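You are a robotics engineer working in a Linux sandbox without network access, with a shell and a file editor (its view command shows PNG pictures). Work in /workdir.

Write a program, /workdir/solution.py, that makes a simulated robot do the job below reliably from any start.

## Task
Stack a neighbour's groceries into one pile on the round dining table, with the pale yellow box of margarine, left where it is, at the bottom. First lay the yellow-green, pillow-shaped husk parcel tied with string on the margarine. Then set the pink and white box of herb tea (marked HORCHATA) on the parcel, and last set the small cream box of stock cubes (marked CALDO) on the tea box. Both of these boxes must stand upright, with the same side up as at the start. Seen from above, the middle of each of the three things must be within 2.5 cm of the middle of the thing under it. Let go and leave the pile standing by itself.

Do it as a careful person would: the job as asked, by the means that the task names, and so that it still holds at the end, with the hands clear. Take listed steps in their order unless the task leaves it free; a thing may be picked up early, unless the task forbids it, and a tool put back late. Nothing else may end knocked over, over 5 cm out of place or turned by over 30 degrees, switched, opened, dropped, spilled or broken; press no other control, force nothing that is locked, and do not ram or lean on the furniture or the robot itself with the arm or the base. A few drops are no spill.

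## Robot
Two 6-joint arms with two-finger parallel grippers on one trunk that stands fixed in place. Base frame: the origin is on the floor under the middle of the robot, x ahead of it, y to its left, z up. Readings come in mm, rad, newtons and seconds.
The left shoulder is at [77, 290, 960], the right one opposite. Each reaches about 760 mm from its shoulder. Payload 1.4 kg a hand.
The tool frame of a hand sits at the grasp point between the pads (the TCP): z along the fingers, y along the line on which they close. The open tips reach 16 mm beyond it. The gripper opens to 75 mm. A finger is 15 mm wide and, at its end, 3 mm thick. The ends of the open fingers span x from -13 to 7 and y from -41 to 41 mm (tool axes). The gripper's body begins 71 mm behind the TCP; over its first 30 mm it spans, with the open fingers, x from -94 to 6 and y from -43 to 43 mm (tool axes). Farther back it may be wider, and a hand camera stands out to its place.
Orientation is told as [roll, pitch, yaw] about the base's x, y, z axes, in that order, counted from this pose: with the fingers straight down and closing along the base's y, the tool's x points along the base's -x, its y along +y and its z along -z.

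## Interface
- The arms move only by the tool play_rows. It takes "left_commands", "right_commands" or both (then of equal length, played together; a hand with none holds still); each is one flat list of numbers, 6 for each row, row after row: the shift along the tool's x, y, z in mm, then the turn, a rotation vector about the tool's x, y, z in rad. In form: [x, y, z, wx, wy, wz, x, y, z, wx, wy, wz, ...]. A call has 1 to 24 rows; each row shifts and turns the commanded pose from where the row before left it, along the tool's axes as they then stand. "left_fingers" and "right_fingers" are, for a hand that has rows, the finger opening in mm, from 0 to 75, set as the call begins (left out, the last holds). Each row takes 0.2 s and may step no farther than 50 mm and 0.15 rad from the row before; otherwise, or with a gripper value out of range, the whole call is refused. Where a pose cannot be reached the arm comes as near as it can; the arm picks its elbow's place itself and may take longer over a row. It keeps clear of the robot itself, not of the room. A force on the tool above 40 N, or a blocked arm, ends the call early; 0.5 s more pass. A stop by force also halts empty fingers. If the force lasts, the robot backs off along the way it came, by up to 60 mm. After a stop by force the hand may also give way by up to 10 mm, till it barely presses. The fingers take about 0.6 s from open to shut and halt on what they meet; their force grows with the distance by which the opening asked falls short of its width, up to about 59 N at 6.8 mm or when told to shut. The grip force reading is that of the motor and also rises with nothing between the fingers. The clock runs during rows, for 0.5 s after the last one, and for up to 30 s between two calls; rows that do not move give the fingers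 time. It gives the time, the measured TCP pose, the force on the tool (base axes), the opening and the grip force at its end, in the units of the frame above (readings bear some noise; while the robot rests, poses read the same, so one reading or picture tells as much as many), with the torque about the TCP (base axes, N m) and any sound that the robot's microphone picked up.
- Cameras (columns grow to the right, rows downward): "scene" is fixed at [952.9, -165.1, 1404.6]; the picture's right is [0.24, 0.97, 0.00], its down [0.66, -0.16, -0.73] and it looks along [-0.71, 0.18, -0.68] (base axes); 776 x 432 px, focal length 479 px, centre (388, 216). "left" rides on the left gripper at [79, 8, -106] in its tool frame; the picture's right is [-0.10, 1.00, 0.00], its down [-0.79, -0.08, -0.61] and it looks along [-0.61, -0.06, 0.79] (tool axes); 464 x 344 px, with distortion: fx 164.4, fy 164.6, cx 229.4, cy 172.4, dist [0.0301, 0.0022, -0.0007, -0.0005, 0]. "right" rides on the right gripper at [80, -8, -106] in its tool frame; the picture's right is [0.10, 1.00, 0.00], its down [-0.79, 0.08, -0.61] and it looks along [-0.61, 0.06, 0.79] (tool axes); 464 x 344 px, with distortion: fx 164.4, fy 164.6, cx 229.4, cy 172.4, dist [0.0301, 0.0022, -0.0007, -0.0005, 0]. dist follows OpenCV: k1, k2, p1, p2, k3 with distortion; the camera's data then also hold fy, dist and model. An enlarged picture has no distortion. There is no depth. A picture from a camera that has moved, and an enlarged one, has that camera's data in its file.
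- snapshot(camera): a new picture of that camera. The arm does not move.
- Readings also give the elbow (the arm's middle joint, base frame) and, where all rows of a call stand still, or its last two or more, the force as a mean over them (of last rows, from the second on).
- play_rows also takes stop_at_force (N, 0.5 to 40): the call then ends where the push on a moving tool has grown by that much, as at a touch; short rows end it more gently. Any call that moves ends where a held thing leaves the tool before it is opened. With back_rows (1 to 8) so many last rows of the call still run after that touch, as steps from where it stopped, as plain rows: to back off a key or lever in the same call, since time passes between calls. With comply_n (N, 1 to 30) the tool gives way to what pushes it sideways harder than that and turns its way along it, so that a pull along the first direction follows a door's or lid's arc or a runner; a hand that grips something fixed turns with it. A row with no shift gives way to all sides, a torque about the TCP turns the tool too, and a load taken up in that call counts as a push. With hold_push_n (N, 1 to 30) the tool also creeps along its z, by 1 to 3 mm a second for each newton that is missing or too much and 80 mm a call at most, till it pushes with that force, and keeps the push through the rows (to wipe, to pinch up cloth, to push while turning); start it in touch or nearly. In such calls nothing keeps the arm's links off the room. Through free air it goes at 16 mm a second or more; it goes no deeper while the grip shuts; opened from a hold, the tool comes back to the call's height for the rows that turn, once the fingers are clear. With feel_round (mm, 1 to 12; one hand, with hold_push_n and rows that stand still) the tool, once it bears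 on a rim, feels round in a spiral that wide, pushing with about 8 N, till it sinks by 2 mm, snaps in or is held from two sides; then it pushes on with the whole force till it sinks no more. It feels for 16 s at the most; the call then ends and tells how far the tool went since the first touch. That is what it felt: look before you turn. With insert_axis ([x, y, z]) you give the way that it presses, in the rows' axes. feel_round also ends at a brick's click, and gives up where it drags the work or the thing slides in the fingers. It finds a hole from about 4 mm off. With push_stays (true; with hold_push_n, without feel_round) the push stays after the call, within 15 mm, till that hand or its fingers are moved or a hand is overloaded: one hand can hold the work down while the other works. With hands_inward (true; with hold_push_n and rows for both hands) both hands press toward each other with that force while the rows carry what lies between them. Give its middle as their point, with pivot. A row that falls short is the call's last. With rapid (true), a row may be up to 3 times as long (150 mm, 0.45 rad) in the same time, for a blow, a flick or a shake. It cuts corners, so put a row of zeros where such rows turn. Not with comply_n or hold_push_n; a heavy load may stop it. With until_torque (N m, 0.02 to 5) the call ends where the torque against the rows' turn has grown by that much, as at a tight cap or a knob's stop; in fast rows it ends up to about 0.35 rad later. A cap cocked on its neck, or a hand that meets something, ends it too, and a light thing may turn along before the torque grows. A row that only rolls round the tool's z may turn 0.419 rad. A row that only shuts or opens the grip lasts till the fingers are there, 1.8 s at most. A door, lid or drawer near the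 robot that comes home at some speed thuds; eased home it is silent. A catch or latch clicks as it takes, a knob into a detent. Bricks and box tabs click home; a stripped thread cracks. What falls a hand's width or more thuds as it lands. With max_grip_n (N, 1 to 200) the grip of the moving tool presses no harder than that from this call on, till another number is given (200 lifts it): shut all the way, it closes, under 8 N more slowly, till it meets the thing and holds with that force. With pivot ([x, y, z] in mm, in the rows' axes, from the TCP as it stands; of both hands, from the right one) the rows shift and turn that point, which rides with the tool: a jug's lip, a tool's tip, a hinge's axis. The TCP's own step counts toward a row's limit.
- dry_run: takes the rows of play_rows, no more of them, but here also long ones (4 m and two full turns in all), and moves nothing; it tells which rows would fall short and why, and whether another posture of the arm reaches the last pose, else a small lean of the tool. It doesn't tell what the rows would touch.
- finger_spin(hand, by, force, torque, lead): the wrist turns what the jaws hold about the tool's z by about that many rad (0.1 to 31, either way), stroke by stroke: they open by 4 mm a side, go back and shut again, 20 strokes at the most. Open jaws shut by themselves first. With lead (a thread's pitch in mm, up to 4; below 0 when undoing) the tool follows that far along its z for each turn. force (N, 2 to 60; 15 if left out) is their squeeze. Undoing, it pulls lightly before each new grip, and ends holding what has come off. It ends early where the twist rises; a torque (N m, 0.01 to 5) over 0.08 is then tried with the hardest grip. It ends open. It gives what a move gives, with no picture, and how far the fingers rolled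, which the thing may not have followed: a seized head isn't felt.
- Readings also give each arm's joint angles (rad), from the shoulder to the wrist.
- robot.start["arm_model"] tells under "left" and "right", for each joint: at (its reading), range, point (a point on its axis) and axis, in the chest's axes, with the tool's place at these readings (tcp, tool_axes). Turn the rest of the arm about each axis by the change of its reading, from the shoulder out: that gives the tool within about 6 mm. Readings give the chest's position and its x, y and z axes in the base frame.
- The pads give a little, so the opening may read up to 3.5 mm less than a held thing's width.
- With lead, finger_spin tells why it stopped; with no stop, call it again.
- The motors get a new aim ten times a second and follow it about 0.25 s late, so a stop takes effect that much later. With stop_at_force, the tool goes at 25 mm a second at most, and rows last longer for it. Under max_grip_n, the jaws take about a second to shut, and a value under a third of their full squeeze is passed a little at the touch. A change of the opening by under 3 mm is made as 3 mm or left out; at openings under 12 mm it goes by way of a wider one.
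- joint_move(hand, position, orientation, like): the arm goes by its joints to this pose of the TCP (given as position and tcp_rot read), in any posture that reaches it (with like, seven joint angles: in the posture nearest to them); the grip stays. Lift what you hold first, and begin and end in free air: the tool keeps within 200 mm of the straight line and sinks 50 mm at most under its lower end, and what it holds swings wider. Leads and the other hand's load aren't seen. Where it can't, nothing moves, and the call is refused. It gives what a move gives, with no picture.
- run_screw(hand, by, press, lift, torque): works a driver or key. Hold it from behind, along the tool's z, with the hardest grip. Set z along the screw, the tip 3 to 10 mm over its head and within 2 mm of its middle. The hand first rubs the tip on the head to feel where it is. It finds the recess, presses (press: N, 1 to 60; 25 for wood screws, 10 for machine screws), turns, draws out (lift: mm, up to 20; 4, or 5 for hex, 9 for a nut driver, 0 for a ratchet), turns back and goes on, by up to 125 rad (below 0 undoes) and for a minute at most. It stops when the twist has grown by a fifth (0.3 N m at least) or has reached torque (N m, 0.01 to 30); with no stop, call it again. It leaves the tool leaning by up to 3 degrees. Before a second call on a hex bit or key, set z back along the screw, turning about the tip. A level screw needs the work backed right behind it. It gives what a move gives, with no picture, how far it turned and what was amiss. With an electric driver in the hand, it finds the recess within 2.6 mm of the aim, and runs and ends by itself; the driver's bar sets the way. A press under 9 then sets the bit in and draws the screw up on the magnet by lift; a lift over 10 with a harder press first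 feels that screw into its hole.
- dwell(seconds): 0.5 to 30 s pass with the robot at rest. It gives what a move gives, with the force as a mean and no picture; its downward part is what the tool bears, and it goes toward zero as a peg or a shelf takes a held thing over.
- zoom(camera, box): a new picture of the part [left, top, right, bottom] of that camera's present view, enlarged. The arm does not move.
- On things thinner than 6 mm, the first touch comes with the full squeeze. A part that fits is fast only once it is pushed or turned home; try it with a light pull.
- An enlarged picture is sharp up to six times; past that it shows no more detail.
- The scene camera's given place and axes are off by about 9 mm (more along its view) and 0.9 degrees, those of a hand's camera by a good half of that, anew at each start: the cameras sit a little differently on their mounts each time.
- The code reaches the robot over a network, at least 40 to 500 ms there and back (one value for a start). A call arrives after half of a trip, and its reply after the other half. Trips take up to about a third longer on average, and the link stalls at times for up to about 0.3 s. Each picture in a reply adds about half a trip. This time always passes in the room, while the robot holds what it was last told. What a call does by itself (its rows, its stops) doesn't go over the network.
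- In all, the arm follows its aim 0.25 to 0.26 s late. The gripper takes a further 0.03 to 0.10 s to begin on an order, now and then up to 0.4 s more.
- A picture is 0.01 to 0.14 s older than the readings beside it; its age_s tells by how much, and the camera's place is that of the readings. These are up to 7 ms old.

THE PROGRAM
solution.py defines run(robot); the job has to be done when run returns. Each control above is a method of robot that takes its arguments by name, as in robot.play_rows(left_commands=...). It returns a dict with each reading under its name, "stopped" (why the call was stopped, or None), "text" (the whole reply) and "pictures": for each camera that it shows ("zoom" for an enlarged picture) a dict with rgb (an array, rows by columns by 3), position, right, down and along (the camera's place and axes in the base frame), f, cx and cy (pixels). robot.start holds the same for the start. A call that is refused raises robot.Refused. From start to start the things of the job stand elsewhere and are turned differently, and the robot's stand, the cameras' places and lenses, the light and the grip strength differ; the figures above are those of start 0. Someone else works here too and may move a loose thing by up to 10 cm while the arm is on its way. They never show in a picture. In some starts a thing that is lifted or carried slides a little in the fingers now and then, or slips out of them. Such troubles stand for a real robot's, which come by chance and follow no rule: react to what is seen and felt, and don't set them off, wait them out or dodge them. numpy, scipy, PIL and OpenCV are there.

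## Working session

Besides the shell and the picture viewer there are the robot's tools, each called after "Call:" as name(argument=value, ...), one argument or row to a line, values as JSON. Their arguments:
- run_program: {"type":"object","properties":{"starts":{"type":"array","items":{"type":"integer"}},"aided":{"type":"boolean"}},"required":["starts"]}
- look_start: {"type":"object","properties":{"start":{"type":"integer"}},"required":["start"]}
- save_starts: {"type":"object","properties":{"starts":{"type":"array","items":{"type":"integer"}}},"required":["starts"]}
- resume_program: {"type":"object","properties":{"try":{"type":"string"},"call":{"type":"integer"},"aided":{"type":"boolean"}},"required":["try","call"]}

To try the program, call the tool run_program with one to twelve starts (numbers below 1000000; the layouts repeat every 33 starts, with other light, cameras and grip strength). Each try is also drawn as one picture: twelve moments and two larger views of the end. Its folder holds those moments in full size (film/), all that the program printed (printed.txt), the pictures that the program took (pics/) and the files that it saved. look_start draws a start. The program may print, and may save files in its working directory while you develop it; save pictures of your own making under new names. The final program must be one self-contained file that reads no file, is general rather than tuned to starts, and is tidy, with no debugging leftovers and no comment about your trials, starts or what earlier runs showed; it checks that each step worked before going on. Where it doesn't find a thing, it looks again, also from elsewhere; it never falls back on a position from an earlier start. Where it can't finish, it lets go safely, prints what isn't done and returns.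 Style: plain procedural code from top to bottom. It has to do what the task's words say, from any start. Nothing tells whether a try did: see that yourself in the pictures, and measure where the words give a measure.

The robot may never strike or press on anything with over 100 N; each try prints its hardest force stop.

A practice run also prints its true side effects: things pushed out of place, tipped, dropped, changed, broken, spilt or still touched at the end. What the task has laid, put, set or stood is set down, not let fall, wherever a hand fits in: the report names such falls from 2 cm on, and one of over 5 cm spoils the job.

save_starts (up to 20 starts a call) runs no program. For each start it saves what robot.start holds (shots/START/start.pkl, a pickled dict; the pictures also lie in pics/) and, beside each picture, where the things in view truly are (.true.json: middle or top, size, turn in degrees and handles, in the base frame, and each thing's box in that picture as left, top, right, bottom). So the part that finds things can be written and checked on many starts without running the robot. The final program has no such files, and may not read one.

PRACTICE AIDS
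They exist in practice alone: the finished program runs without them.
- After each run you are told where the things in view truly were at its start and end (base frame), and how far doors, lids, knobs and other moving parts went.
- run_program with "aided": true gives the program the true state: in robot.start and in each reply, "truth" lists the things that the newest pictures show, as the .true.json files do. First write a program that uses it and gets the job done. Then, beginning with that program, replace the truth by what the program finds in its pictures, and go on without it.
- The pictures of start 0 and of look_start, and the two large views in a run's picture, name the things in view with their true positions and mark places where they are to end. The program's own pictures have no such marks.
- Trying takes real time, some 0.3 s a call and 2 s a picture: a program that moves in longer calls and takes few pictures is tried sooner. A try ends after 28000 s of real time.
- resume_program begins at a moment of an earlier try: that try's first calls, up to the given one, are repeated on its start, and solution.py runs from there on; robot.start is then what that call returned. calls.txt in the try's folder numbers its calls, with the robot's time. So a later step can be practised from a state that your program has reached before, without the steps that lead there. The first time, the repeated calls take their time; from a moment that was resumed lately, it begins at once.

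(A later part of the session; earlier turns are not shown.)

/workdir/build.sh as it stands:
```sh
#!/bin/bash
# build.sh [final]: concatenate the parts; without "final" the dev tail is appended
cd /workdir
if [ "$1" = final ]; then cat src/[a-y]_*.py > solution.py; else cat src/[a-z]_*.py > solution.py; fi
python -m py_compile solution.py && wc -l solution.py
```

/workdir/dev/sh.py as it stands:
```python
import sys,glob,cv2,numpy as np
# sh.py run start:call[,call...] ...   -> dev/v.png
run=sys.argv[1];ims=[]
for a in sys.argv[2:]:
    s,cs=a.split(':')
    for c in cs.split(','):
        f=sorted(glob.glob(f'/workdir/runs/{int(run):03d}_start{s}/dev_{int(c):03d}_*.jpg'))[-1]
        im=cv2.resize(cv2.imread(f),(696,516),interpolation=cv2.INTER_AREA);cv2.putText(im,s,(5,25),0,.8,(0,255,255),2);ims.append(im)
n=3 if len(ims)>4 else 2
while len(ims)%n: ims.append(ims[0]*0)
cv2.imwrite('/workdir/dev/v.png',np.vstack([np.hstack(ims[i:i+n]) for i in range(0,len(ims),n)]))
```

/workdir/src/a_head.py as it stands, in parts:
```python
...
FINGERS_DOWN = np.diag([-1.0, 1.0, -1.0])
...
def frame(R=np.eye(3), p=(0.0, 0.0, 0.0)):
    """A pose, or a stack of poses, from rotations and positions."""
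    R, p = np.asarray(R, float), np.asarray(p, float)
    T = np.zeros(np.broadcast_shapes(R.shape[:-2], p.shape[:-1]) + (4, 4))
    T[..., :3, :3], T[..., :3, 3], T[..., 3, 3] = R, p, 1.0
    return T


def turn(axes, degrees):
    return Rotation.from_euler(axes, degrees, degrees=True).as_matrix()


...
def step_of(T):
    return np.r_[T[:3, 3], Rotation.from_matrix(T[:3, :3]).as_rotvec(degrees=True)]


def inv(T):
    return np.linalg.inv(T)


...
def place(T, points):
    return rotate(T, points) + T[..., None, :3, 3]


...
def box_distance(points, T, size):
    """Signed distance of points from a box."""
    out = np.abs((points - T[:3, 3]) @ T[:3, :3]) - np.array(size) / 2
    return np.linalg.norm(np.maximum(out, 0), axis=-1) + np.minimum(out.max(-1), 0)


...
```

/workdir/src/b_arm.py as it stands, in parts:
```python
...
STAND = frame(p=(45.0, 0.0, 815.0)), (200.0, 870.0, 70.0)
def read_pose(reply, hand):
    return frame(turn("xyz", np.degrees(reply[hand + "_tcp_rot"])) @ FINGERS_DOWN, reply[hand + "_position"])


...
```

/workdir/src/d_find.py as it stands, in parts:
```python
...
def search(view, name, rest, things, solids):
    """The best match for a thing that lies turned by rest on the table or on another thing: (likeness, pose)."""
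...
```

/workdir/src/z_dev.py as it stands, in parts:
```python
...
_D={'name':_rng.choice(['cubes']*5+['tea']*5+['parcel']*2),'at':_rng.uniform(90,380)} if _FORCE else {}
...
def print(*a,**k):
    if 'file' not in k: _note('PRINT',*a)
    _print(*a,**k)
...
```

```bash
cd /workdir && cut -c1-230 runs/010_start37/dev.txt | awk '/FORCED/{f=1} f' | grep -E "FORCED|PICK|picked|SET|PRINT|SCENE|search|things|rows|LOAD" | head -75; grep -A6 FORCED runs/010_start37/dev.txt | tail -1;  grep truth runs/010_start37/dev.txt | cut -c1-200 | awk '{k=$0; sub(/^\[[0-9]+\]/,"",k); if(k!=p) print; p=k}' | tail -32
```

```text
[106] FORCED DROP at [494.4, 33.9, 987.9]
[108] PRINT the cubes slipped out of the fingers
[109]    rows left {} w 0.0 F 5.2 
[110]    rows left {'left_fingers': 58.0} w 57.7 F 0.1 
[113] SCENE m[504.6  48.7 782.5]48~1.5 p[503.6  49.1 819. ]49~5.0 t[503.3  47.3 868. ]-152~1.5/4.46 0.8s
[114] search cubes 0.48 [466. 199. 785.] 5.0s
[114] search cubes 0.75 [465. 220. 775.]Y+ 4.5s
[114] search cubes 0.48 [458. 204. 795.]X- 4.6s
[115] SCENE m[504.7  48.7 782.5]48~1.5 p[503.6  49.1 819. ]49~5.0 t[503.4  47.4 868. ]-152~1.5/5.01 c[465.1 219.3 775. ]60Y+~1.5/0.50 0.6s
[117] SCENE m[504.8  48.7 782.5]48~1.5 p[503.6  49.1 819. ]49~5.0 t[503.4  47.4 868. ]-152~1.5/5.54 c[465.1 219.3 775. ]60Y+~1.5/1.00 0.6s
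[122] SCENE m[504.7  48.8 782.5]48~1.5 p[503.6  49.1 819. ]49~5.0 c[465.2 219.1 775. ]60Y+~1.5/1.00 0.3s
[123] search tea 0.58 [186.  88. 795.] 4.8s
[123] search tea 0.02 [269. 280. 790.]Y+ 4.5s
[123] search tea 0.07 [206. 456. 820.]X- 5.6s
[124] search tea 0.00 None 3.7s
[124] search tea 0.00 None 3.4s
[124] search tea 0.17 [205. 456. 820.]X- 4.6s
[125] search tea 0.57 [186.  88. 795.] 4.5s
[125] search tea 0.00 None 4.3s
[125] search tea 0.07 [206. 456. 820.]X- 4.7s
[126] SCENE m[504.7  48.8 782.5]48~1.5 p[503.6  49.1 819. ]49~5.0 c[465.2 219.1 775. ]60Y+~1.5/1.00 0.3s
[128] search tea 0.39 [507.  41. 868.] 1.9s
[128] search tea 0.56 [504.  57. 863.]Y+ 1.8s
[128] search tea 0.24 [ 734. -393.  820.]X- 2.1s
[128] PRINT not found: tea
[130] SCENE m[504.9  48.7 782.5]48~1.5 c[465.2 219.3 775. ]60Y+~1.5/1.51 0.5s
[131] search parcel 0.00 None 3.4s
[131] search tea 0.61 [514.  65. 840.] 5.4s
[131] search tea 0.49 [518.  73. 835.]Y+ 5.4s
[131] search tea 0.32 [493.  57. 865.]X- 6.0s
[132] search parcel 0.00 None 2.3s
[132] search tea 0.59 [516.  67. 840.] 4.1s
[132] search tea 0.46 [521.  74. 835.]Y+ 3.5s
[132] search tea 0.38 [514.  42. 865.]X- 4.5s
[133] SCENE m[505.   48.6 782.5]48~1.5 c[465.2 219.2 775. ]60Y+~1.5/2.02 t[515.4  67.6 840. ]27~1.5/0.62 0.6s
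[134] search parcel 0.00 None 3.5s
[136] SCENE m[505.   48.6 782.5]48~1.5 c[465.2 219.2 775. ]60Y+~1.5/2.52 t[515.4  67.6 840. ]27~1.5/1.10 0.4s
[137] search parcel 0.00 None 2.6s
[138] search parcel 0.00 None 2.1s
[139] search parcel 0.00 None 3.3s
[141] search parcel 0.00 None 1.9s
[144] SCENE m[505.   48.6 782.5]48~1.5 c[465.3 219.1 775. ]60Y+~1.5/2.52 t[516.1  67.7 840. ]27~1.5/1.10 0.2s
[145] search parcel 0.00 None 2.3s
[146] search parcel 0.00 None 1.8s
[147] search parcel 0.00 None 2.6s
[149] search parcel 0.00 None 1.0s
[149] PRINT not found: parcel
[151] SCENE m[504.   48.3 782.5]48~1.5 c[464.2 218.8 775. ]60Y+~1.5/3.03 0.4s
[152] search parcel 0.00 None 3.2s
[152] search tea 0.61 [516.  66. 840.] 5.7s
[152] search tea 0.49 [517.  73. 835.]Y+ 5.3s
[152] search tea 0.24 [484.  36. 865.]X- 4.7s
[153] search parcel 0.00 None 2.3s
[153] search tea 0.60 [515.  66. 840.] 4.4s
[153] search tea 0.45 [520.  73. 835.]Y+ 4.2s
[153] search tea 0.37 [513.  41. 865.]X- 4.8s
[154] SCENE m[504.1  48.3 782.5]48~1.5 c[464.2 218.8 775. ]60Y+~1.5/3.60 0.6s
[155] search parcel 0.00 None 3.2s
[155] search tea 0.62 [513.  65. 840.] 5.8s
[155] search tea 0.49 [517.  73. 835.]Y+ 5.8s
[155] search tea 0.24 [484.  36. 865.]X- 5.1s
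[156] SCENE m[504.2  48.4 782.5]48~1.5 c[464.3 218.8 775. ]60Y+~1.5/4.18 0.4s
[158] SCENE c[464.3 218.8 775. ]60Y+~1.5/4.74 0.3s
[159] search parcel 0.00 None 3.6s
[159] search margarine 0.08 [460. 199. 812.] 4.9s
[159] search tea 0.57 [534.  96. 795.] 6.1s
[159] search tea 0.51 [539. 105. 790.]Y+ 6.0s
[159] search tea 0.14 [199. 420. 820.]X- 5.0s
[160] search parcel 0.00 None 2.0s
[160] search margarine 0.25 [839. 126. 782.] 2.8s
[160] search tea 0.42 [535.  97. 795.] 4.1s
[160] search tea 0.52 [539. 105. 790.]Y+ 3.8s
[160] search tea 0.32 [538.  76. 820.]X- 4.1s
[161] search parcel 0.55 [182.  -3. 774.] 3.4s
[161] search margarine 0.51 [197. -48. 810.] 4.6s
[112] follow l d [-198.7  418.4  -61.1] err [-2.8 -1.9  0.4] [ 0.  -0.5 -0. ] z1000.4 F [-4.4, -3.2, -3.8] w57.7 m43
[1]    truth p[620.0, -56.0]z760.0y-45.0t0 m[497.0, 32.0]z760.0y48.0t0 t[300.0, 195.0]z760.0y-45.0t0 c[421.0, 178.0]z760.0y-45.0t0
[29]    truth p[617.0, -57.0]z783.0y-44.0t1 m[497.0, 32.0]z760.0y48.0t0 t[300.0, 195.0]z760.0y-45.0t0 c[421.0, 178.0]z760.0y-45.0t0
[31]    truth p[568.0, -27.0]z852.0y-41.0t2 m[497.0, 32.0]z760.0y48.0t0 t[300.0, 195.0]z760.0y-45.0t0 c[421.0, 178.0]z760.0y-45.0t0
[33]    truth p[494.0, 25.0]z839.0y-41.0t2 m[497.0, 32.0]z760.0y48.0t0 t[300.0, 195.0]z760.0y-45.0t0 c[421.0, 178.0]z760.0y-45.0t0
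[36]    truth p[496.0, 31.0]z826.0y-42.0t0 m[497.0, 32.0]z760.0y48.0t0 t[300.0, 195.0]z760.0y-45.0t0 c[421.0, 178.0]z760.0y-45.0t0
[39]    truth p[495.0, 32.0]z810.0y-41.0t0 m[497.0, 32.0]z760.0y48.0t0 t[300.0, 195.0]z760.0y-45.0t0 c[421.0, 178.0]z760.0y-45.0t0
[44]    truth p[496.0, 33.0]z805.0y-41.0t0 m[497.0, 32.0]z760.0y48.0t0 t[300.0, 195.0]z760.0y-45.0t0 c[421.0, 178.0]z760.0y-45.0t0
[63]    truth p[496.0, 33.0]z805.0y-41.0t0 m[497.0, 32.0]z760.0y48.0t0 t[296.0, 196.0]z783.0y-45.0t1 c[421.0, 178.0]z760.0y-45.0t0
[65]    truth p[496.0, 33.0]z805.0y-41.0t0 m[497.0, 32.0]z760.0y48.0t0 t[448.0, 109.0]z888.0y28.0t1 c[421.0, 178.0]z760.0y-45.0t0
[67]    truth p[496.0, 33.0]z805.0y-41.0t0 m[497.0, 32.0]z760.0y48.0t0 t[496.0, 30.0]z884.0y29.0t1 c[421.0, 178.0]z760.0y-45.0t0
[71]    truth p[496.0, 33.0]z805.0y-41.0t0 m[497.0, 32.0]z760.0y48.0t0 t[494.0, 32.0]z846.0y28.0t1 c[421.0, 178.0]z760.0y-45.0t0
[74]    truth p[496.0, 33.0]z805.0y-41.0t0 m[497.0, 32.0]z760.0y48.0t0 t[494.0, 31.0]z837.0y28.0t1 c[421.0, 178.0]z760.0y-45.0t0
[80]    truth p[496.0, 33.0]z805.0y-41.0t0 m[497.0, 32.0]z760.0y48.0t0 t[496.0, 31.0]z833.0y28.0t0 c[421.0, 178.0]z760.0y-45.0t0
[102]    truth p[496.0, 33.0]z805.0y-41.0t0 m[497.0, 32.0]z760.0y48.0t0 t[496.0, 31.0]z833.0y28.0t0 c[419.0, 179.0]z788.0y-45.0t0
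[105]    truth p[496.0, 33.0]z805.0y-41.0t0 m[497.0, 32.0]z760.0y48.0t0 t[496.0, 31.0]z833.0y28.0t0 c[494.0, 120.0]z952.0y-3.0t0
[113]    truth p[496.0, 33.0]z805.0y-41.0t0 m[497.0, 32.0]z760.0y48.0t0 t[496.0, 31.0]z833.0y28.0t0 c[458.0, 202.0]z760.0y60.0t90
[187]    truth p[496.0, 33.0]z805.0y-41.0t0 m[497.0, 32.0]z760.0y48.0t0 t[496.0, 31.0]z833.0y28.0t0 c[455.0, 199.0]z785.0y61.0t90
[192]    truth p[496.0, 33.0]z805.0y-41.0t0 m[497.0, 32.0]z760.0y48.0t0 t[496.0, 31.0]z833.0y28.0t0 c[276.0, -165.0]z805.0y98.0t89
[193]    truth p[496.0, 33.0]z805.0y-41.0t0 m[497.0, 32.0]z760.0y48.0t0 t[496.0, 31.0]z833.0y28.0t0 c[276.0, -165.0]z805.0y97.0t89
[195]    truth p[496.0, 33.0]z805.0y-41.0t0 m[497.0, 32.0]z760.0y48.0t0 t[496.0, 31.0]z833.0y28.0t0 c[279.0, -168.0]z793.0y78.0t90
[199]    truth p[496.0, 33.0]z805.0y-41.0t0 m[497.0, 32.0]z760.0y48.0t0 t[496.0, 31.0]z833.0y28.0t0 c[279.0, -168.0]z776.0y77.0t90
[211]    truth p[496.0, 33.0]z805.0y-41.0t0 m[497.0, 32.0]z760.0y48.0t0 t[496.0, 31.0]z833.0y28.0t0 c[268.0, -176.0]z806.0y82.0t90
[215]    truth p[496.0, 33.0]z805.0y-41.0t0 m[497.0, 32.0]z760.0y48.0t0 t[496.0, 31.0]z833.0y28.0t0 c[269.0, -176.0]z787.0y82.0t90
[219]    truth p[496.0, 33.0]z805.0y-41.0t0 m[497.0, 32.0]z760.0y48.0t0 t[496.0, 31.0]z833.0y28.0t0 c[270.0, -177.0]z775.0y82.0t90
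[230]    truth p[496.0, 33.0]z805.0y-41.0t0 m[497.0, 32.0]z760.0y48.0t0 t[496.0, 31.0]z833.0y28.0t0 c[268.0, -177.0]z804.0y82.0t90
[234]    truth p[496.0, 33.0]z805.0y-41.0t0 m[497.0, 32.0]z760.0y48.0t0 t[496.0, 31.0]z833.0y28.0t0 c[269.0, -177.0]z787.0y81.0t90
[235]    truth p[496.0, 33.0]z805.0y-41.0t0 m[497.0, 32.0]z760.0y48.0t0 t[496.0, 31.0]z833.0y28.0t0 c[269.0, -177.0]z786.0y81.0t90
[238]    truth p[496.0, 33.0]z805.0y-41.0t0 m[497.0, 32.0]z760.0y48.0t0 t[496.0, 31.0]z833.0y28.0t0 c[272.0, -176.0]z774.0y81.0t90
[249]    truth p[496.0, 33.0]z805.0y-41.0t0 m[497.0, 32.0]z760.0y48.0t0 t[496.0, 31.0]z833.0y28.0t0 c[270.0, -177.0]z804.0y81.0t90
[253]    truth p[496.0, 33.0]z805.0y-41.0t0 m[497.0, 32.0]z760.0y48.0t0 t[496.0, 31.0]z833.0y28.0t0 c[270.0, -176.0]z787.0y81.0t89
[257]    truth p[496.0, 33.0]z805.0y-41.0t0 m[497.0, 32.0]z760.0y48.0t0 t[496.0, 31.0]z833.0y28.0t0 c[269.0, -176.0]z775.0y81.0t90
```

```bash
cd /workdir && python dev/sh.py 10 37:113,122,130,154,158 53:53; grep -h "spots" runs/010_start37/dev.txt | cut -c1-200; grep -h "out of reach" runs/0*/dev.txt | sed 's/.*(row [0-9]*: //; s/; short.*//' | sort | uniq -c; grep -c "robot's body" runs/0*/dev.txt | grep -v ":0"
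```

```text
[8] spots [ 657. -171.] [432. 339.] [717.  69.] [ 702. -126.] [372. 384.] [747. -81.] [762.   9.] [432. 399.] [ 747. -171.] [327. 429.] 3.5s
[48] spots [538. -97.] [583. -37.] [598. -97.] [628.   8.] [643. -52.] [ 613. -157.] [658.  68.] [ 658. -112.] [688.  -7.] [703. -67.] 4.5s
[84] spots [539. -83.] [584. -38.] [599. -98.] [629.   7.] [644. -53.] [ 614. -158.] [659.  67.] [ 659. -113.] [689.   7.] [704. -53.] 5.1s
[170] spots [ 285. -167.] [ 420. -197.] [ 360. -212.] [ 525. -152.] [ 480. -197.] [ 570. -107.] [ 300. -227.] [615. -47.] [ 405. -257.] [ 540. -212.] 4.1s
      8 joint 4 at its end (1 is at the shoulder)
     11 the arm is stretched
     66 the arm would meet the robot's body
runs/010_start53/dev.txt:65
runs/010_start64/dev.txt:1
```

View /workdir/dev/v.png

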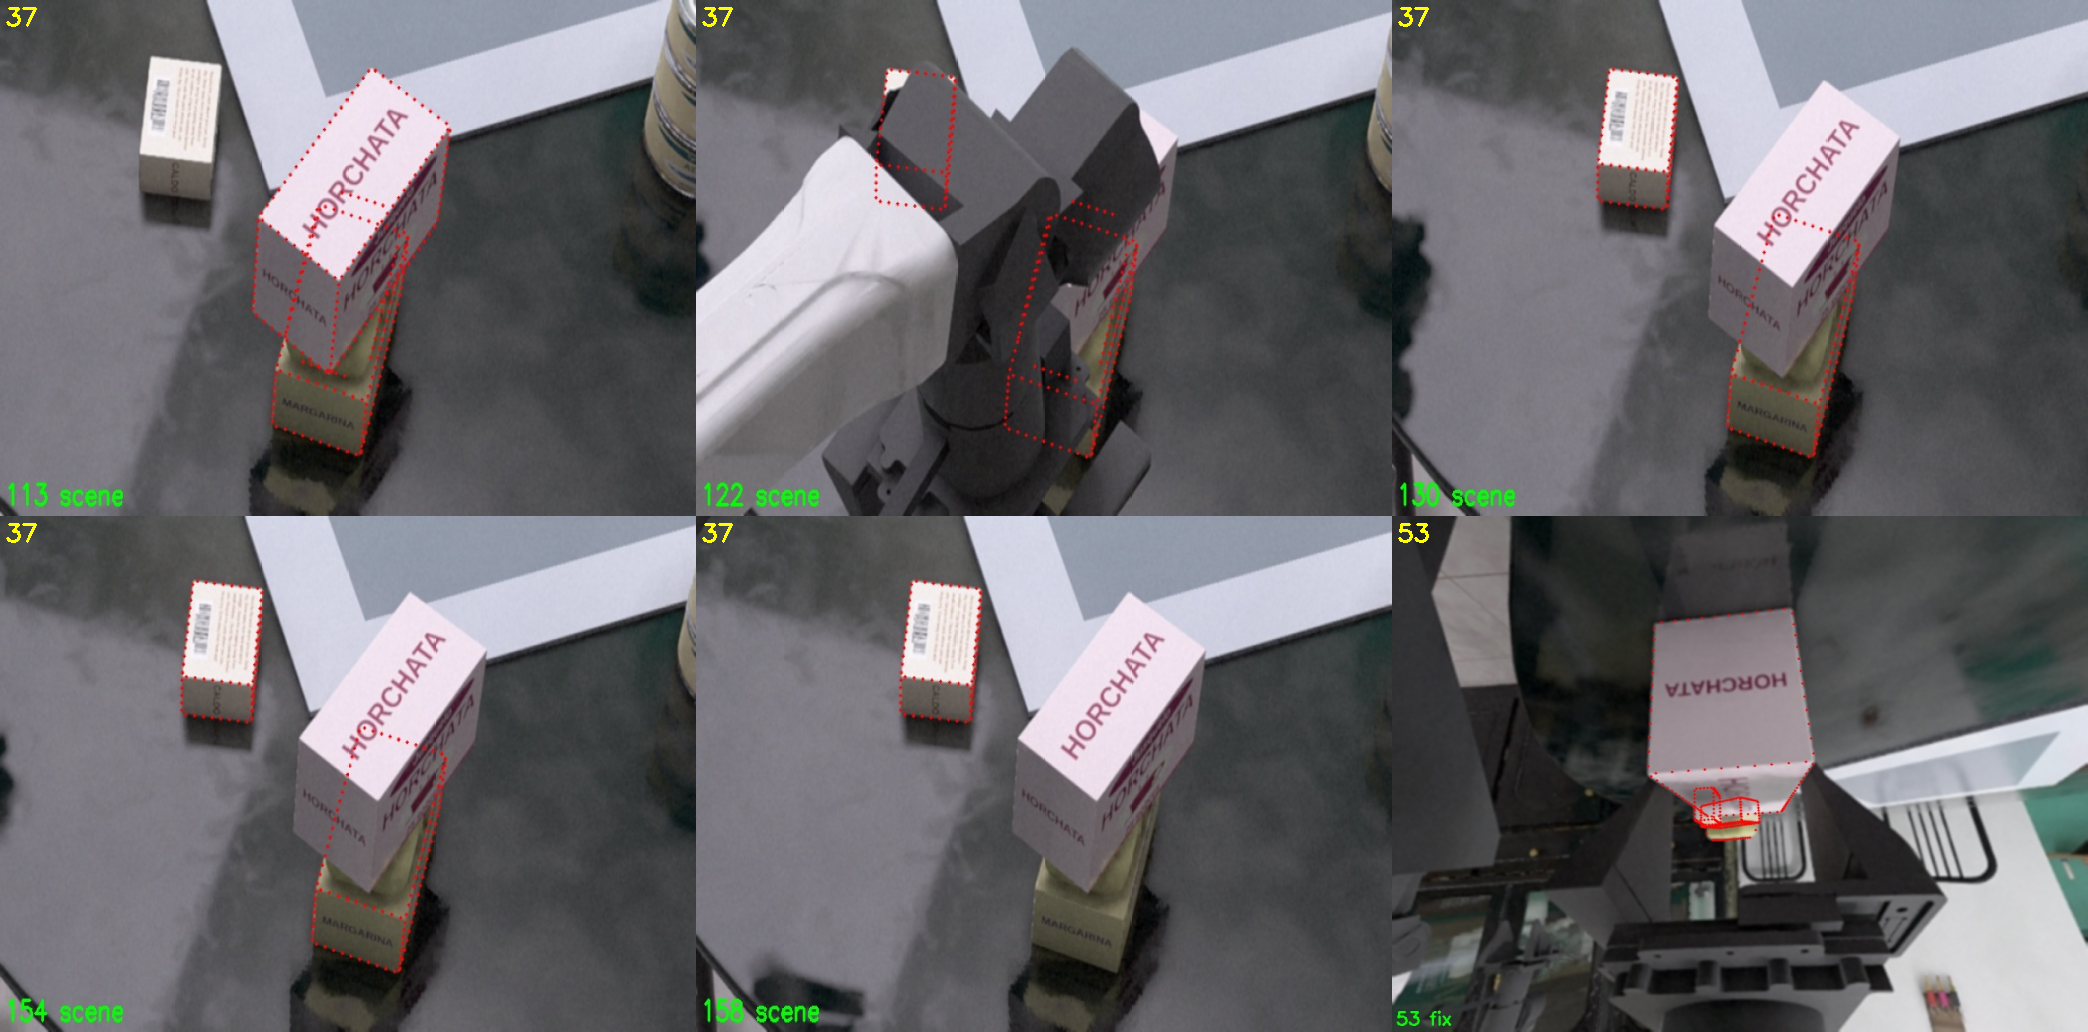

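```bash
cd /workdir && for s in 34 35 36 38 39 41 42 44 50 64; do echo "--- $s"; grep -E "FORCED|=== PICK|PRINT" runs/010_start$s/dev.txt | cut -c1-110 | sed 's/=== PICK//; s/ \+/ /g' | awk '/FORCED|slipped/{f=1} f' | tr '\n' ';' | cut -c1-900; echo; done
cp src/z_dev.py dev/z_dev.bak; cat >> src/z_dev.py <<'E'
_FORCE=False;_D.clear();_run2=run
def run(robot):
    out=[]
    for h,sg in(('left',1),('right',-1)):
        T0=read_pose(robot.start,h)
        for y,z,az,tilt,roll in itertools.product((120,260,400),(785,830),(-45,0,45),(0,20,40),(0,90)):
            if roll and (h=='right' or az): continue
            if h=='right' and z==830: continue
            R=turn('z',sg*az)@turn('y',-tilt)@FINGERS_DOWN@turn('z',roll)
            A=frame(R,[400,sg*y,z]);B=frame(R,[150,sg*y,z])
            rows=np.array([step_of(inv(T0)@A),step_of(inv(A)@B)])*np.repeat([1,np.pi/180],3)
            try: out.append((h,A,B,robot.dry_run(**{h+'_commands':rows.ravel().tolist()})['text']))
            except robot.Refused as e: out.append((h,A,B,'REF '+str(e)))
    _pk.dump(out,open('probe.pkl','wb'));_run2(robot)
E
./build.sh
```

```text
--- 34
[111] PRINT the cubes slipped out of the fingers;[119] cubes left to tea cost0.4 tilt35 w30 [ 5.1 -0. 0.8] 58.0 yaw160;[140] FORCED DROP at [453.4, -50.6, 988.5];[142] PRINT the cubes slipped out of the fingers;[151] cubes left to [340. 142. 795.]X+ cost0.6 tilt-50 w50 [ 5.4 -3.3 -0. ] 70.0 yaw0;[172] PRINT the cubes slipped out of the fingers;[181] cubes left to [294. 155. 785.] cost28.1 tilt-45 w70 [ 0. -2.8 5.7] 75.0 yaw150;[220] cubes left to tea cost1.8 tilt35 w30 [-5.4 -0. 0.8] 58.0 yaw150;[257] PRINT The pile stands.;

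--- 35
[31] FORCED DROP at [360.4, 15.1, 829.0];[33] PRINT the cubes slipped out of the fingers;[42] parcel right to margarine cost0.4 tilt35 w55 [-5.1 0. 5.8] 75.0 yaw-10;[77] tea left to parcel cost2.4 tilt55 w60 [ 6.1 -0. 6.8] 75.0 yaw150;[116] cubes right to tea cost0.6 tilt40 w30 [-5.4 0. 0.3] 58.0 yaw-0;[153] PRINT The pile stands.;

--- 36
[108] FORCED DROP at [539.7, 103.3, 1007.6];[110] PRINT the cubes slipped out of the fingers;[118] cubes left to tea cost1.2 tilt45 w30 [ 5.7 -0. -0.2] 50.0 yaw164;[154] PRINT The pile stands.;

--- 38
[118] FORCED DROP at [425.4, 43.3, 975.9];[120] PRINT the cubes slipped out of the fingers;[138] cubes right to tea cost0.3 tilt30 w30 [ 4.7 -0. 1.2] 58.0 yaw169;[177] PRINT The pile stands.;

--- 39
[27] FORCED DROP at [486.6, 1.8, 889.9];[29] PRINT the parcel slipped out of the fingers;[37] parcel right to margarine cost7.2 tilt20 w55 [-18.9 0. 7. ] 75.0 yaw36;[81] tea left to parcel cost0.4 tilt35 w60 [ 5.1 -0. 8.8] 75.0 yaw176;[119] cubes left to tea cost0.5 tilt35 w30 [ 5.1 -0. 0.8] 58.0 yaw155;[157] PRINT The pile stands.;

--- 41
[62] FORCED DROP at [450.3, -134.7, 953.8];[64] PRINT the tea slipped out of the fingers;[72] tea right to [367. 100. 820.]X- cost27.8 tilt-50 w70 [-5.4 -3.3 0. ] 75.0 yaw0;[109] tea right to [ 550. -258. 795.] cost0.4 tilt-50 w60 [-33.3 -0. 5.4] 75.0 yaw60;[147] tea right to parcel cost0.1 tilt25 w60 [-4.3 0. 9.6] 75.0 yaw27;[188] cubes right to tea cost0.3 tilt35 w30 [ 5.1 -0. 0.8] 58.0 yaw-153;[228] PRINT The pile stands.;

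--- 42
[103] FORCED DROP at [403.0, 14.8, 977.8];[105] PRINT the cubes slipped out of the fingers;[128] cubes left to tea cost0.6 tilt40 w30 [ 5.4 -0. 0.3] 50.0 yaw99;[168] PRINT The pile stands.;

--- 44
[67] FORCED DROP at [399.2, 52.3, 925.3];[69] PRINT the tea slipped out of the fingers;[78] tea right to parcel cost3.0 tilt25 w60 [-22.3 0. 9.6] 75.0 yaw47;[120] cubes left to tea cost1.0 tilt40 w30 [ 5.4 -0. 0.3] 58.0 yaw157;[164] PRINT The pile stands.;

--- 50
[61] FORCED DROP at [423.0, -65.6, 951.2];[63] PRINT the tea slipped out of the fingers;[72] tea right to parcel cost0.2 tilt20 w60 [-3.9 0. 10. ] 75.0 yaw68;[112] cubes left to tea cost2.3 tilt45 w30 [16.2 -0. -0.2] 58.0 yaw140;[156] PRINT The pile stands.;

--- 64
[22] PRINT the parcel slipped out of the fingers;[30] parcel right to margarine cost0.1 tilt30 w55 [-4.7 0. 6.2] 75.0 yaw46;[70] tea left to parcel cost0.2 tilt30 w60 [ 4.7 -0. 9.2] 75.0 yaw-164;[87] FORCED DROP at [489.6, 134.1, 930.7];[89] PRINT the tea slipped out of the fingers;[97] tea left to [312. 247. 820.]X+ cost29.1 tilt-55 w70 [ 5.1 -3.8 -0. ] 75.0 yaw0;[133] tea left to [369. 53. 795.] cost0.4 tilt-50 w60 [33.3 0. 5.4] 75.0 yaw-140;[167] tea right to parcel cost0.2 tilt35 w60 [ 5.1 -0. 8.8] 75.0 yaw-143;[203] cubes left to tea cost0.5 tilt35 w30 [ 5.1 -0. 0.8] 58.0 yaw177;[220] PRINT the cubes slipped out of the fingers;[238] cubes left to tea cost0.5 tilt35 w30 [ 5.1 -0. 0.8] 58.0 yaw-173;[274] PRINT The pile stands.;

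1410 solution.py
```

Call:
run_program(
  starts=[28],
  aided=true,
)

```text
start 28: the program ran to its end; ended at 328 s after 242 calls; force stops 0; side effects: none; picture: runs/011_start28/film.png
truly, at the start (base frame, mm): humita in its husk middle [578.0, -90.0, 774.0], turned -45.0 degrees; box of margarine middle [498.0, 26.0, 782.0], turned -178.0 degrees; box of herb tea middle [269.0, 248.0, 795.0], turned -45.0 degrees; box of stock cubes middle [347.0, 260.0, 785.0], turned -45.0 degrees
truly, at the end (base frame, mm): humita in its husk middle [498.0, 28.0, 819.0], turned -88.0 degrees; box of margarine middle [498.0, 26.0, 782.0], turned -178.0 degrees; box of herb tea middle [498.0, 26.0, 868.0], turned 2.0 degrees; box of stock cubes middle [498.0, 25.0, 928.0], turned 2.0 degrees
the parcel is no longer where it was
The pile stands.
```

```bash
cd /workdir && cp dev/z_dev.bak src/z_dev.py; cd dev && cat > t_x.py <<'E'
from lib import *
import re
P=pickle.load(open('/workdir/runs/011_start28/probe.pkl','rb'))
print(P[0][3][:400]);print(P[10][3][:400])
for h,A,B,t in P:
    m=re.search(r"row 2[^;]*; short by ([\d.]+) mm and ([\d.]+)",t);r1='row 1' in t
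    if not m or r1: continue
    T=frame(B[:3,:3],B[:3,3]+[float(m[1]),0,0])
    if 'body' not in m[0]: continue
    d=[box_distance(place(T,np.array([p],float)),*STAND)[0] for p in ([87,0,-116],[-44,0,-120],[-44,0,-180],[0,0,0])]
    print(h[0],T[:3,3].round(),'az%.0f tilt%.0f'%(np.degrees(np.arctan2(T[1,2],T[0,2])),np.degrees(np.arccos(-T[2,2]))),'x',T[:3,0],'cam',place(T,np.array([[87,0,-116.]]))[0].round(),np.round(d),m[2])
E
OMP_NUM_THREADS=1 python t_x.py
```

```text
left hand would fall short: row 2 (row 2: the arm would meet the robot's body; short by 64.0 mm and 0.0 rad; no clear posture reaches the last pose from here)
left hand would fall short: row 2 (row 2: the arm would meet the robot's body; short by 114.0 mm and 0.0 rad; no clear posture reaches the last pose from here)
l [214. 120. 785.] az0 tilt0 x [-0.7  0.7  0. ] cam [152. 182. 901.] [ 52. 114. 152.  69.] 0.0
l [254. 120. 785.] az-45 tilt20 x [-0.7  0.7 -0.3] cam [168. 206. 864.] [ 27. 126. 152. 109.] 0.0
l [275. 120. 785.] az-45 tilt40 x [-0.5  0.5 -0.6] cam [175. 220. 818.] [ 30. 114. 124. 130.] 0.0
l [171. 120. 785.] az0 tilt0 x [-1.  0.  0.] cam [ 84. 120. 901.] [ 51.  89. 135.  26.] 0.0
l [227. 120. 785.] az0 tilt0 x [-0.  1.  0.] cam [227. 207. 901.] [ 97.  99. 141.  82.] 0.0
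l [292. 120. 785.] az0 tilt20 x [-0.9  0.  -0.3] cam [171. 120. 864.] [ 29. 160. 174. 147.] 0.0
l [246. 120. 785.] az0 tilt20 x [-0.  1. -0.] cam [206. 207. 894.] [ 75.  77. 111. 101.] 0.0
l [322. 120. 785.] az0 tilt40 x [-0.8  0.  -0.6] cam [181. 120. 818.] [ 36. 145. 139. 177.] 0.0
l [261. 120. 785.] az0 tilt40 x [-0.  1. -0.] cam [186. 207. 874.] [ 48.  47.  73. 116.] 0.0
l [213. 120. 785.] az0 tilt0 x [-0.7 -0.7  0. ] cam [151.  58. 901.] [ 51. 113. 152.  68.] 0.0
l [264. 120. 785.] az45 tilt20 x [-0.7 -0.7 -0.3] cam [178.  34. 864.] [ 36. 135. 159. 119.] 0.0
l [290. 120. 785.] az45 tilt40 x [-0.5 -0.5 -0.6] cam [190.  20. 818.] [ 45. 127. 133. 145.] 0.0
l [206. 120. 830.] az0 tilt0 x [-0.7  0.7  0. ] cam [144. 182. 946.] [ 96. 136. 185.  61.] 0.0
l [214. 120. 830.] az-45 tilt20 x [-0.7  0.7 -0.3] cam [128. 206. 909.] [ 59. 128. 173.  69.] 0.0
l [275. 120. 830.] az-45 tilt40 x [-0.5  0.5 -0.6] cam [175. 220. 863.] [ 33. 141. 163. 130.] 0.0
l [172. 120. 830.] az0 tilt0 x [-1.  0.  0.] cam [ 85. 120. 946.] [ 96. 123. 175.  27.] 0.0
l [215. 120. 830.] az0 tilt0 x [-0.  1.  0.] cam [215. 207. 946.] [119. 122. 175.  70.] 0.0
l [182. 120. 830.] az0 tilt20 x [-0.9  0.  -0.3] cam [ 61. 120. 909.] [ 59. 114. 165.  37.] 0.0
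l [240. 120. 830.] az0 tilt20 x [-0.  1. -0.] cam [200. 207. 939.] [105. 107. 153.  95.] 0.0
l [322. 120. 830.] az0 tilt40 x [-0.8  0.  -0.6] cam [181. 120. 863.] [ 38. 167. 174. 177.] 0.0
l [256. 120. 830.] az0 tilt40 x [-0.  1. -0.] cam [181. 207. 919.] [ 78.  79. 118. 111.] 0.0
l [205. 120. 830.] az0 tilt0 x [-0.7 -0.7  0. ] cam [143.  58. 946.] [ 96. 135. 184.  60.] 0.0
l [214. 120. 830.] az45 tilt20 x [-0.7 -0.7 -0.3] cam [128.  34. 909.] [ 59. 128. 173.  69.] 0.0
l [283. 120. 830.] az45 tilt40 x [-0.5 -0.5 -0.6] cam [183.  20. 863.] [ 40. 147. 167. 138.] 0.0
l [214. 260. 785.] az0 tilt0 x [-0.7  0.7  0. ] cam [152. 322. 901.] [ 52. 114. 152.  69.] 0.0
l [254. 260. 785.] az-45 tilt20 x [-0.7  0.7 -0.3] cam [168. 346. 864.] [ 27. 126. 152. 109.] 0.0
l [275. 260. 785.] az-45 tilt40 x [-0.5  0.5 -0.6] cam [175. 360. 818.] [ 30. 114. 124. 130.] 0.0
l [192. 260. 785.] az0 tilt0 x [-1.  0.  0.] cam [105. 260. 901.] [ 51. 106. 147.  47.] 0.0
l [227. 260. 785.] az0 tilt0 x [-0.  1.  0.] cam [227. 347. 901.] [ 97.  99. 141.  82.] 0.0
l [292. 260. 785.] az0 tilt20 x [-0.9  0.  -0.3] cam [171. 260. 864.] [ 29. 160. 174. 147.] 0.0
l [246. 260. 785.] az0 tilt20 x [-0.  1. -0.] cam [206. 347. 894.] [ 75.  77. 111. 101.] 0.0
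l [322. 260. 785.] az0 tilt40 x [-0.8  0.  -0.6] cam [181. 260. 818.] [ 36. 145. 139. 177.] 0.0
l [213. 260. 785.] az0 tilt0 x [-0.7 -0.7  0. ] cam [151. 198. 901.] [ 51. 113. 152.  68.] 0.0
l [264. 260. 785.] az45 tilt20 x [-0.7 -0.7 -0.3] cam [178. 174. 864.] [ 36. 135. 159. 119.] 0.0
l [290. 260. 785.] az45 tilt40 x [-0.5 -0.5 -0.6] cam [190. 160. 818.] [ 45. 127. 133. 145.] 0.0
l [206. 260. 830.] az0 tilt0 x [-0.7  0.7  0. ] cam [144. 322. 946.] [ 96. 136. 185.  61.] 0.0
l [214. 260. 830.] az-45 tilt20 x [-0.7  0.7 -0.3] cam [128. 346. 909.] [ 59. 128. 173.  69.] 0.0
l [275. 260. 830.] az-45 tilt40 x [-0.5  0.5 -0.6] cam [175. 360. 863.] [ 33. 141. 163. 130.] 0.0
l [222. 260. 830.] az0 tilt0 x [-1.  0.  0.] cam [135. 260. 946.] [ 96. 157. 201.  77.] 0.0
l [215. 260. 830.] az0 tilt0 x [-0.  1.  0.] cam [215. 347. 946.] [119. 122. 175.  70.] 0.0
l [242. 260. 830.] az0 tilt20 x [-0.9  0.  -0.3] cam [121. 260. 909.] [ 59. 145. 181.  97.] 0.0
l [240. 260. 830.] az0 tilt20 x [-0.  1. -0.] cam [200. 347. 939.] [105. 107. 153.  95.] 0.0
l [322. 260. 830.] az0 tilt40 x [-0.8  0.  -0.6] cam [181. 260. 863.] [ 38. 167. 174. 177.] 0.0
l [256. 260. 830.] az0 tilt40 x [-0.  1. -0.] cam [181. 347. 919.] [ 78.  79. 118. 111.] 0.0
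l [205. 260. 830.] az0 tilt0 x [-0.7 -0.7  0. ] cam [143. 198. 946.] [ 96. 135. 184.  60.] 0.0
l [214. 260. 830.] az45 tilt20 x [-0.7 -0.7 -0.3] cam [128. 174. 909.] [ 59. 128. 173.  69.] 0.0
l [282. 260. 830.] az45 tilt40 x [-0.5 -0.5 -0.6] cam [182. 160. 863.] [ 39. 146. 166. 137.] 0.0
l [214. 400. 785.] az0 tilt0 x [-0.7  0.7  0. ] cam [152. 462. 901.] [ 58. 114. 152.  69.] 0.0
l [228. 400. 785.] az-45 tilt20 x [-0.7  0.7 -0.3] cam [142. 486. 864.] [ 53. 104. 138.  83.] 0.0
l [241. 400. 785.] az-45 tilt40 x [-0.5  0.5 -0.6] cam [141. 500. 818.] [ 65.  86. 110.  96.] 0.0
l [171. 400. 785.] az0 tilt0 x [-1.  0.  0.] cam [ 84. 400. 901.] [ 51.  89. 135.  26.] 0.0
l [227. 400. 785.] az0 tilt0 x [-0.  1.  0.] cam [227. 487. 901.] [110.  99. 141.  82.] 0.0
l [293. 400. 785.] az0 tilt20 x [-0.9  0.  -0.3] cam [172. 400. 864.] [ 30. 161. 175. 148.] 0.0
l [246. 400. 785.] az0 tilt20 x [-0.  1. -0.] cam [206. 487. 894.] [ 92.  77. 111. 101.] 0.0
l [322. 400. 785.] az0 tilt40 x [-0.8  0.  -0.6] cam [181. 400. 818.] [ 36. 145. 139. 177.] 0.0
l [206. 400. 785.] az0 tilt0 x [-0.7 -0.7  0. ] cam [144. 338. 901.] [ 51. 107. 147.  61.] 0.0
l [264. 400. 785.] az45 tilt20 x [-0.7 -0.7 -0.3] cam [178. 314. 864.] [ 36. 135. 159. 119.] 0.0
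l [290. 400. 785.] az45 tilt40 x [-0.5 -0.5 -0.6] cam [190. 300. 818.] [ 45. 127. 133. 145.] 0.0
l [206. 400. 830.] az0 tilt0 x [-0.7  0.7  0. ] cam [144. 462. 946.] [100. 136. 185.  61.] 0.0
l [214. 400. 830.] az-45 tilt20 x [-0.7  0.7 -0.3] cam [128. 486. 909.] [ 78. 128. 173.  69.] 0.0
l [228. 400. 830.] az-45 tilt40 x [-0.5  0.5 -0.6] cam [128. 500. 863.] [ 66. 113. 150.  83.] 0.0
l [171. 400. 830.] az0 tilt0 x [-1.  0.  0.] cam [ 84. 400. 946.] [ 96. 122. 175.  26.] 0.0
l [215. 400. 830.] az0 tilt0 x [-0.  1.  0.] cam [215. 487. 946.] [130. 122. 175.  70.] 0.0
l [182. 400. 830.] az0 tilt20 x [-0.9  0.  -0.3] cam [ 61. 400. 909.] [ 59. 114. 165.  37.] 0.0
l [238. 400. 830.] az0 tilt20 x [-0.  1. -0.] cam [198. 487. 939.] [116. 106. 152.  93.] 0.0
l [322. 400. 830.] az0 tilt40 x [-0.8  0.  -0.6] cam [181. 400. 863.] [ 38. 167. 174. 177.] 0.0
l [205. 400. 830.] az0 tilt0 x [-0.7 -0.7  0. ] cam [143. 338. 946.] [ 96. 135. 184.  60.] 0.0
l [218. 400. 830.] az45 tilt20 x [-0.7 -0.7 -0.3] cam [132. 314. 909.] [ 59. 130. 174.  73.] 0.0
l [282. 400. 830.] az45 tilt40 x [-0.5 -0.5 -0.6] cam [182. 300. 863.] [ 39. 146. 166. 137.] 0.0
r [ 214. -120.  785.] az0 tilt0 x [-0.7 -0.7  0. ] cam [ 152. -182.  901.] [ 52. 114. 152.  69.] 0.0
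r [ 254. -120.  785.] az45 tilt20 x [-0.7 -0.7 -0.3] cam [ 168. -206.  864.] [ 27. 126. 152. 109.] 0.0
r [ 275. -120.  785.] az45 tilt40 x [-0.5 -0.5 -0.6] cam [ 175. -220.  818.] [ 30. 114. 124. 130.] 0.0
r [ 171. -120.  785.] az0 tilt0 x [-1.  0.  0.] cam [  84. -120.  901.] [ 51.  89. 135.  26.] 0.0
r [ 293. -120.  785.] az0 tilt20 x [-0.9  0.  -0.3] cam [ 172. -120.  864.] [ 30. 161. 175. 148.] 0.0
r [ 322. -120.  785.] az0 tilt40 x [-0.8  0.  -0.6] cam [ 181. -120.  818.] [ 36. 145. 139. 177.] 0.0
r [ 212. -120.  785.] az0 tilt0 x [-0.7  0.7  0. ] cam [150. -58. 901.] [ 51. 112. 151.  67.] 0.0
r [ 264. -120.  785.] az-45 tilt20 x [-0.7  0.7 -0.3] cam [178. -34. 864.] [ 36. 135. 159. 119.] 0.0
r [ 290. -120.  785.] az-45 tilt40 x [-0.5  0.5 -0.6] cam [190. -20. 818.] [ 45. 127. 133. 145.] 0.0
r [ 214. -260.  785.] az0 tilt0 x [-0.7 -0.7  0. ] cam [ 152. -322.  901.] [ 52. 114. 152.  69.] 0.0
r [ 254. -260.  785.] az45 tilt20 x [-0.7 -0.7 -0.3] cam [ 168. -346.  864.] [ 27. 126. 152. 109.] 0.0
r [ 275. -260.  785.] az45 tilt40 x [-0.5 -0.5 -0.6] cam [ 175. -360.  818.] [ 30. 114. 124. 130.] 0.0
r [ 192. -260.  785.] az0 tilt0 x [-1.  0.  0.] cam [ 105. -260.  901.] [ 51. 106. 147.  47.] 0.0
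r [ 292. -260.  785.] az0 tilt20 x [-0.9  0.  -0.3] cam [ 171. -260.  864.] [ 29. 160. 174. 147.] 0.0
r [ 322. -260.  785.] az0 tilt40 x [-0.8  0.  -0.6] cam [ 181. -260.  818.] [ 36. 145. 139. 177.] 0.0
r [ 213. -260.  785.] az0 tilt0 x [-0.7  0.7  0. ] cam [ 151. -198.  901.] [ 51. 113. 152.  68.] 0.0
r [ 264. -260.  785.] az-45 tilt20 x [-0.7  0.7 -0.3] cam [ 178. -174.  864.] [ 36. 135. 159. 119.] 0.0
r [ 290. -260.  785.] az-45 tilt40 x [-0.5  0.5 -0.6] cam [ 190. -160.  818.] [ 45. 127. 133. 145.] 0.0
r [ 214. -400.  785.] az0 tilt0 x [-0.7 -0.7  0. ] cam [ 152. -462.  901.] [ 58. 114. 152.  69.] 0.0
r [ 228. -400.  785.] az45 tilt20 x [-0.7 -0.7 -0.3] cam [ 142. -486.  864.] [ 53. 104. 138.  83.] 0.0
r [ 241. -400.  785.] az45 tilt40 x [-0.5 -0.5 -0.6] cam [ 141. -500.  818.] [ 65.  86. 110.  96.] 0.0
r [ 172. -400.  785.] az0 tilt0 x [-1.  0.  0.] cam [  85. -400.  901.] [ 51.  90. 135.  27.] 0.0
r [ 292. -400.  785.] az0 tilt20 x [-0.9  0.  -0.3] cam [ 171. -400.  864.] [ 29. 160. 174. 147.] 0.0
r [ 322. -400.  785.] az0 tilt40 x [-0.8  0.  -0.6] cam [ 181. -400.  818.] [ 36. 145. 139. 177.] 0.0
r [ 206. -400.  785.] az0 tilt0 x [-0.7  0.7  0. ] cam [ 144. -338.  901.] [ 51. 107. 147.  61.] 0.0
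r [ 264. -400.  785.] az-45 tilt20 x [-0.7  0.7 -0.3] cam [ 178. -314.  864.] [ 36. 135. 159. 119.] 0.0
r [ 290. -400.  785.] az-45 tilt40 x [-0.5  0.5 -0.6] cam [ 190. -300.  818.] [ 45. 127. 133. 145.] 0.0
```

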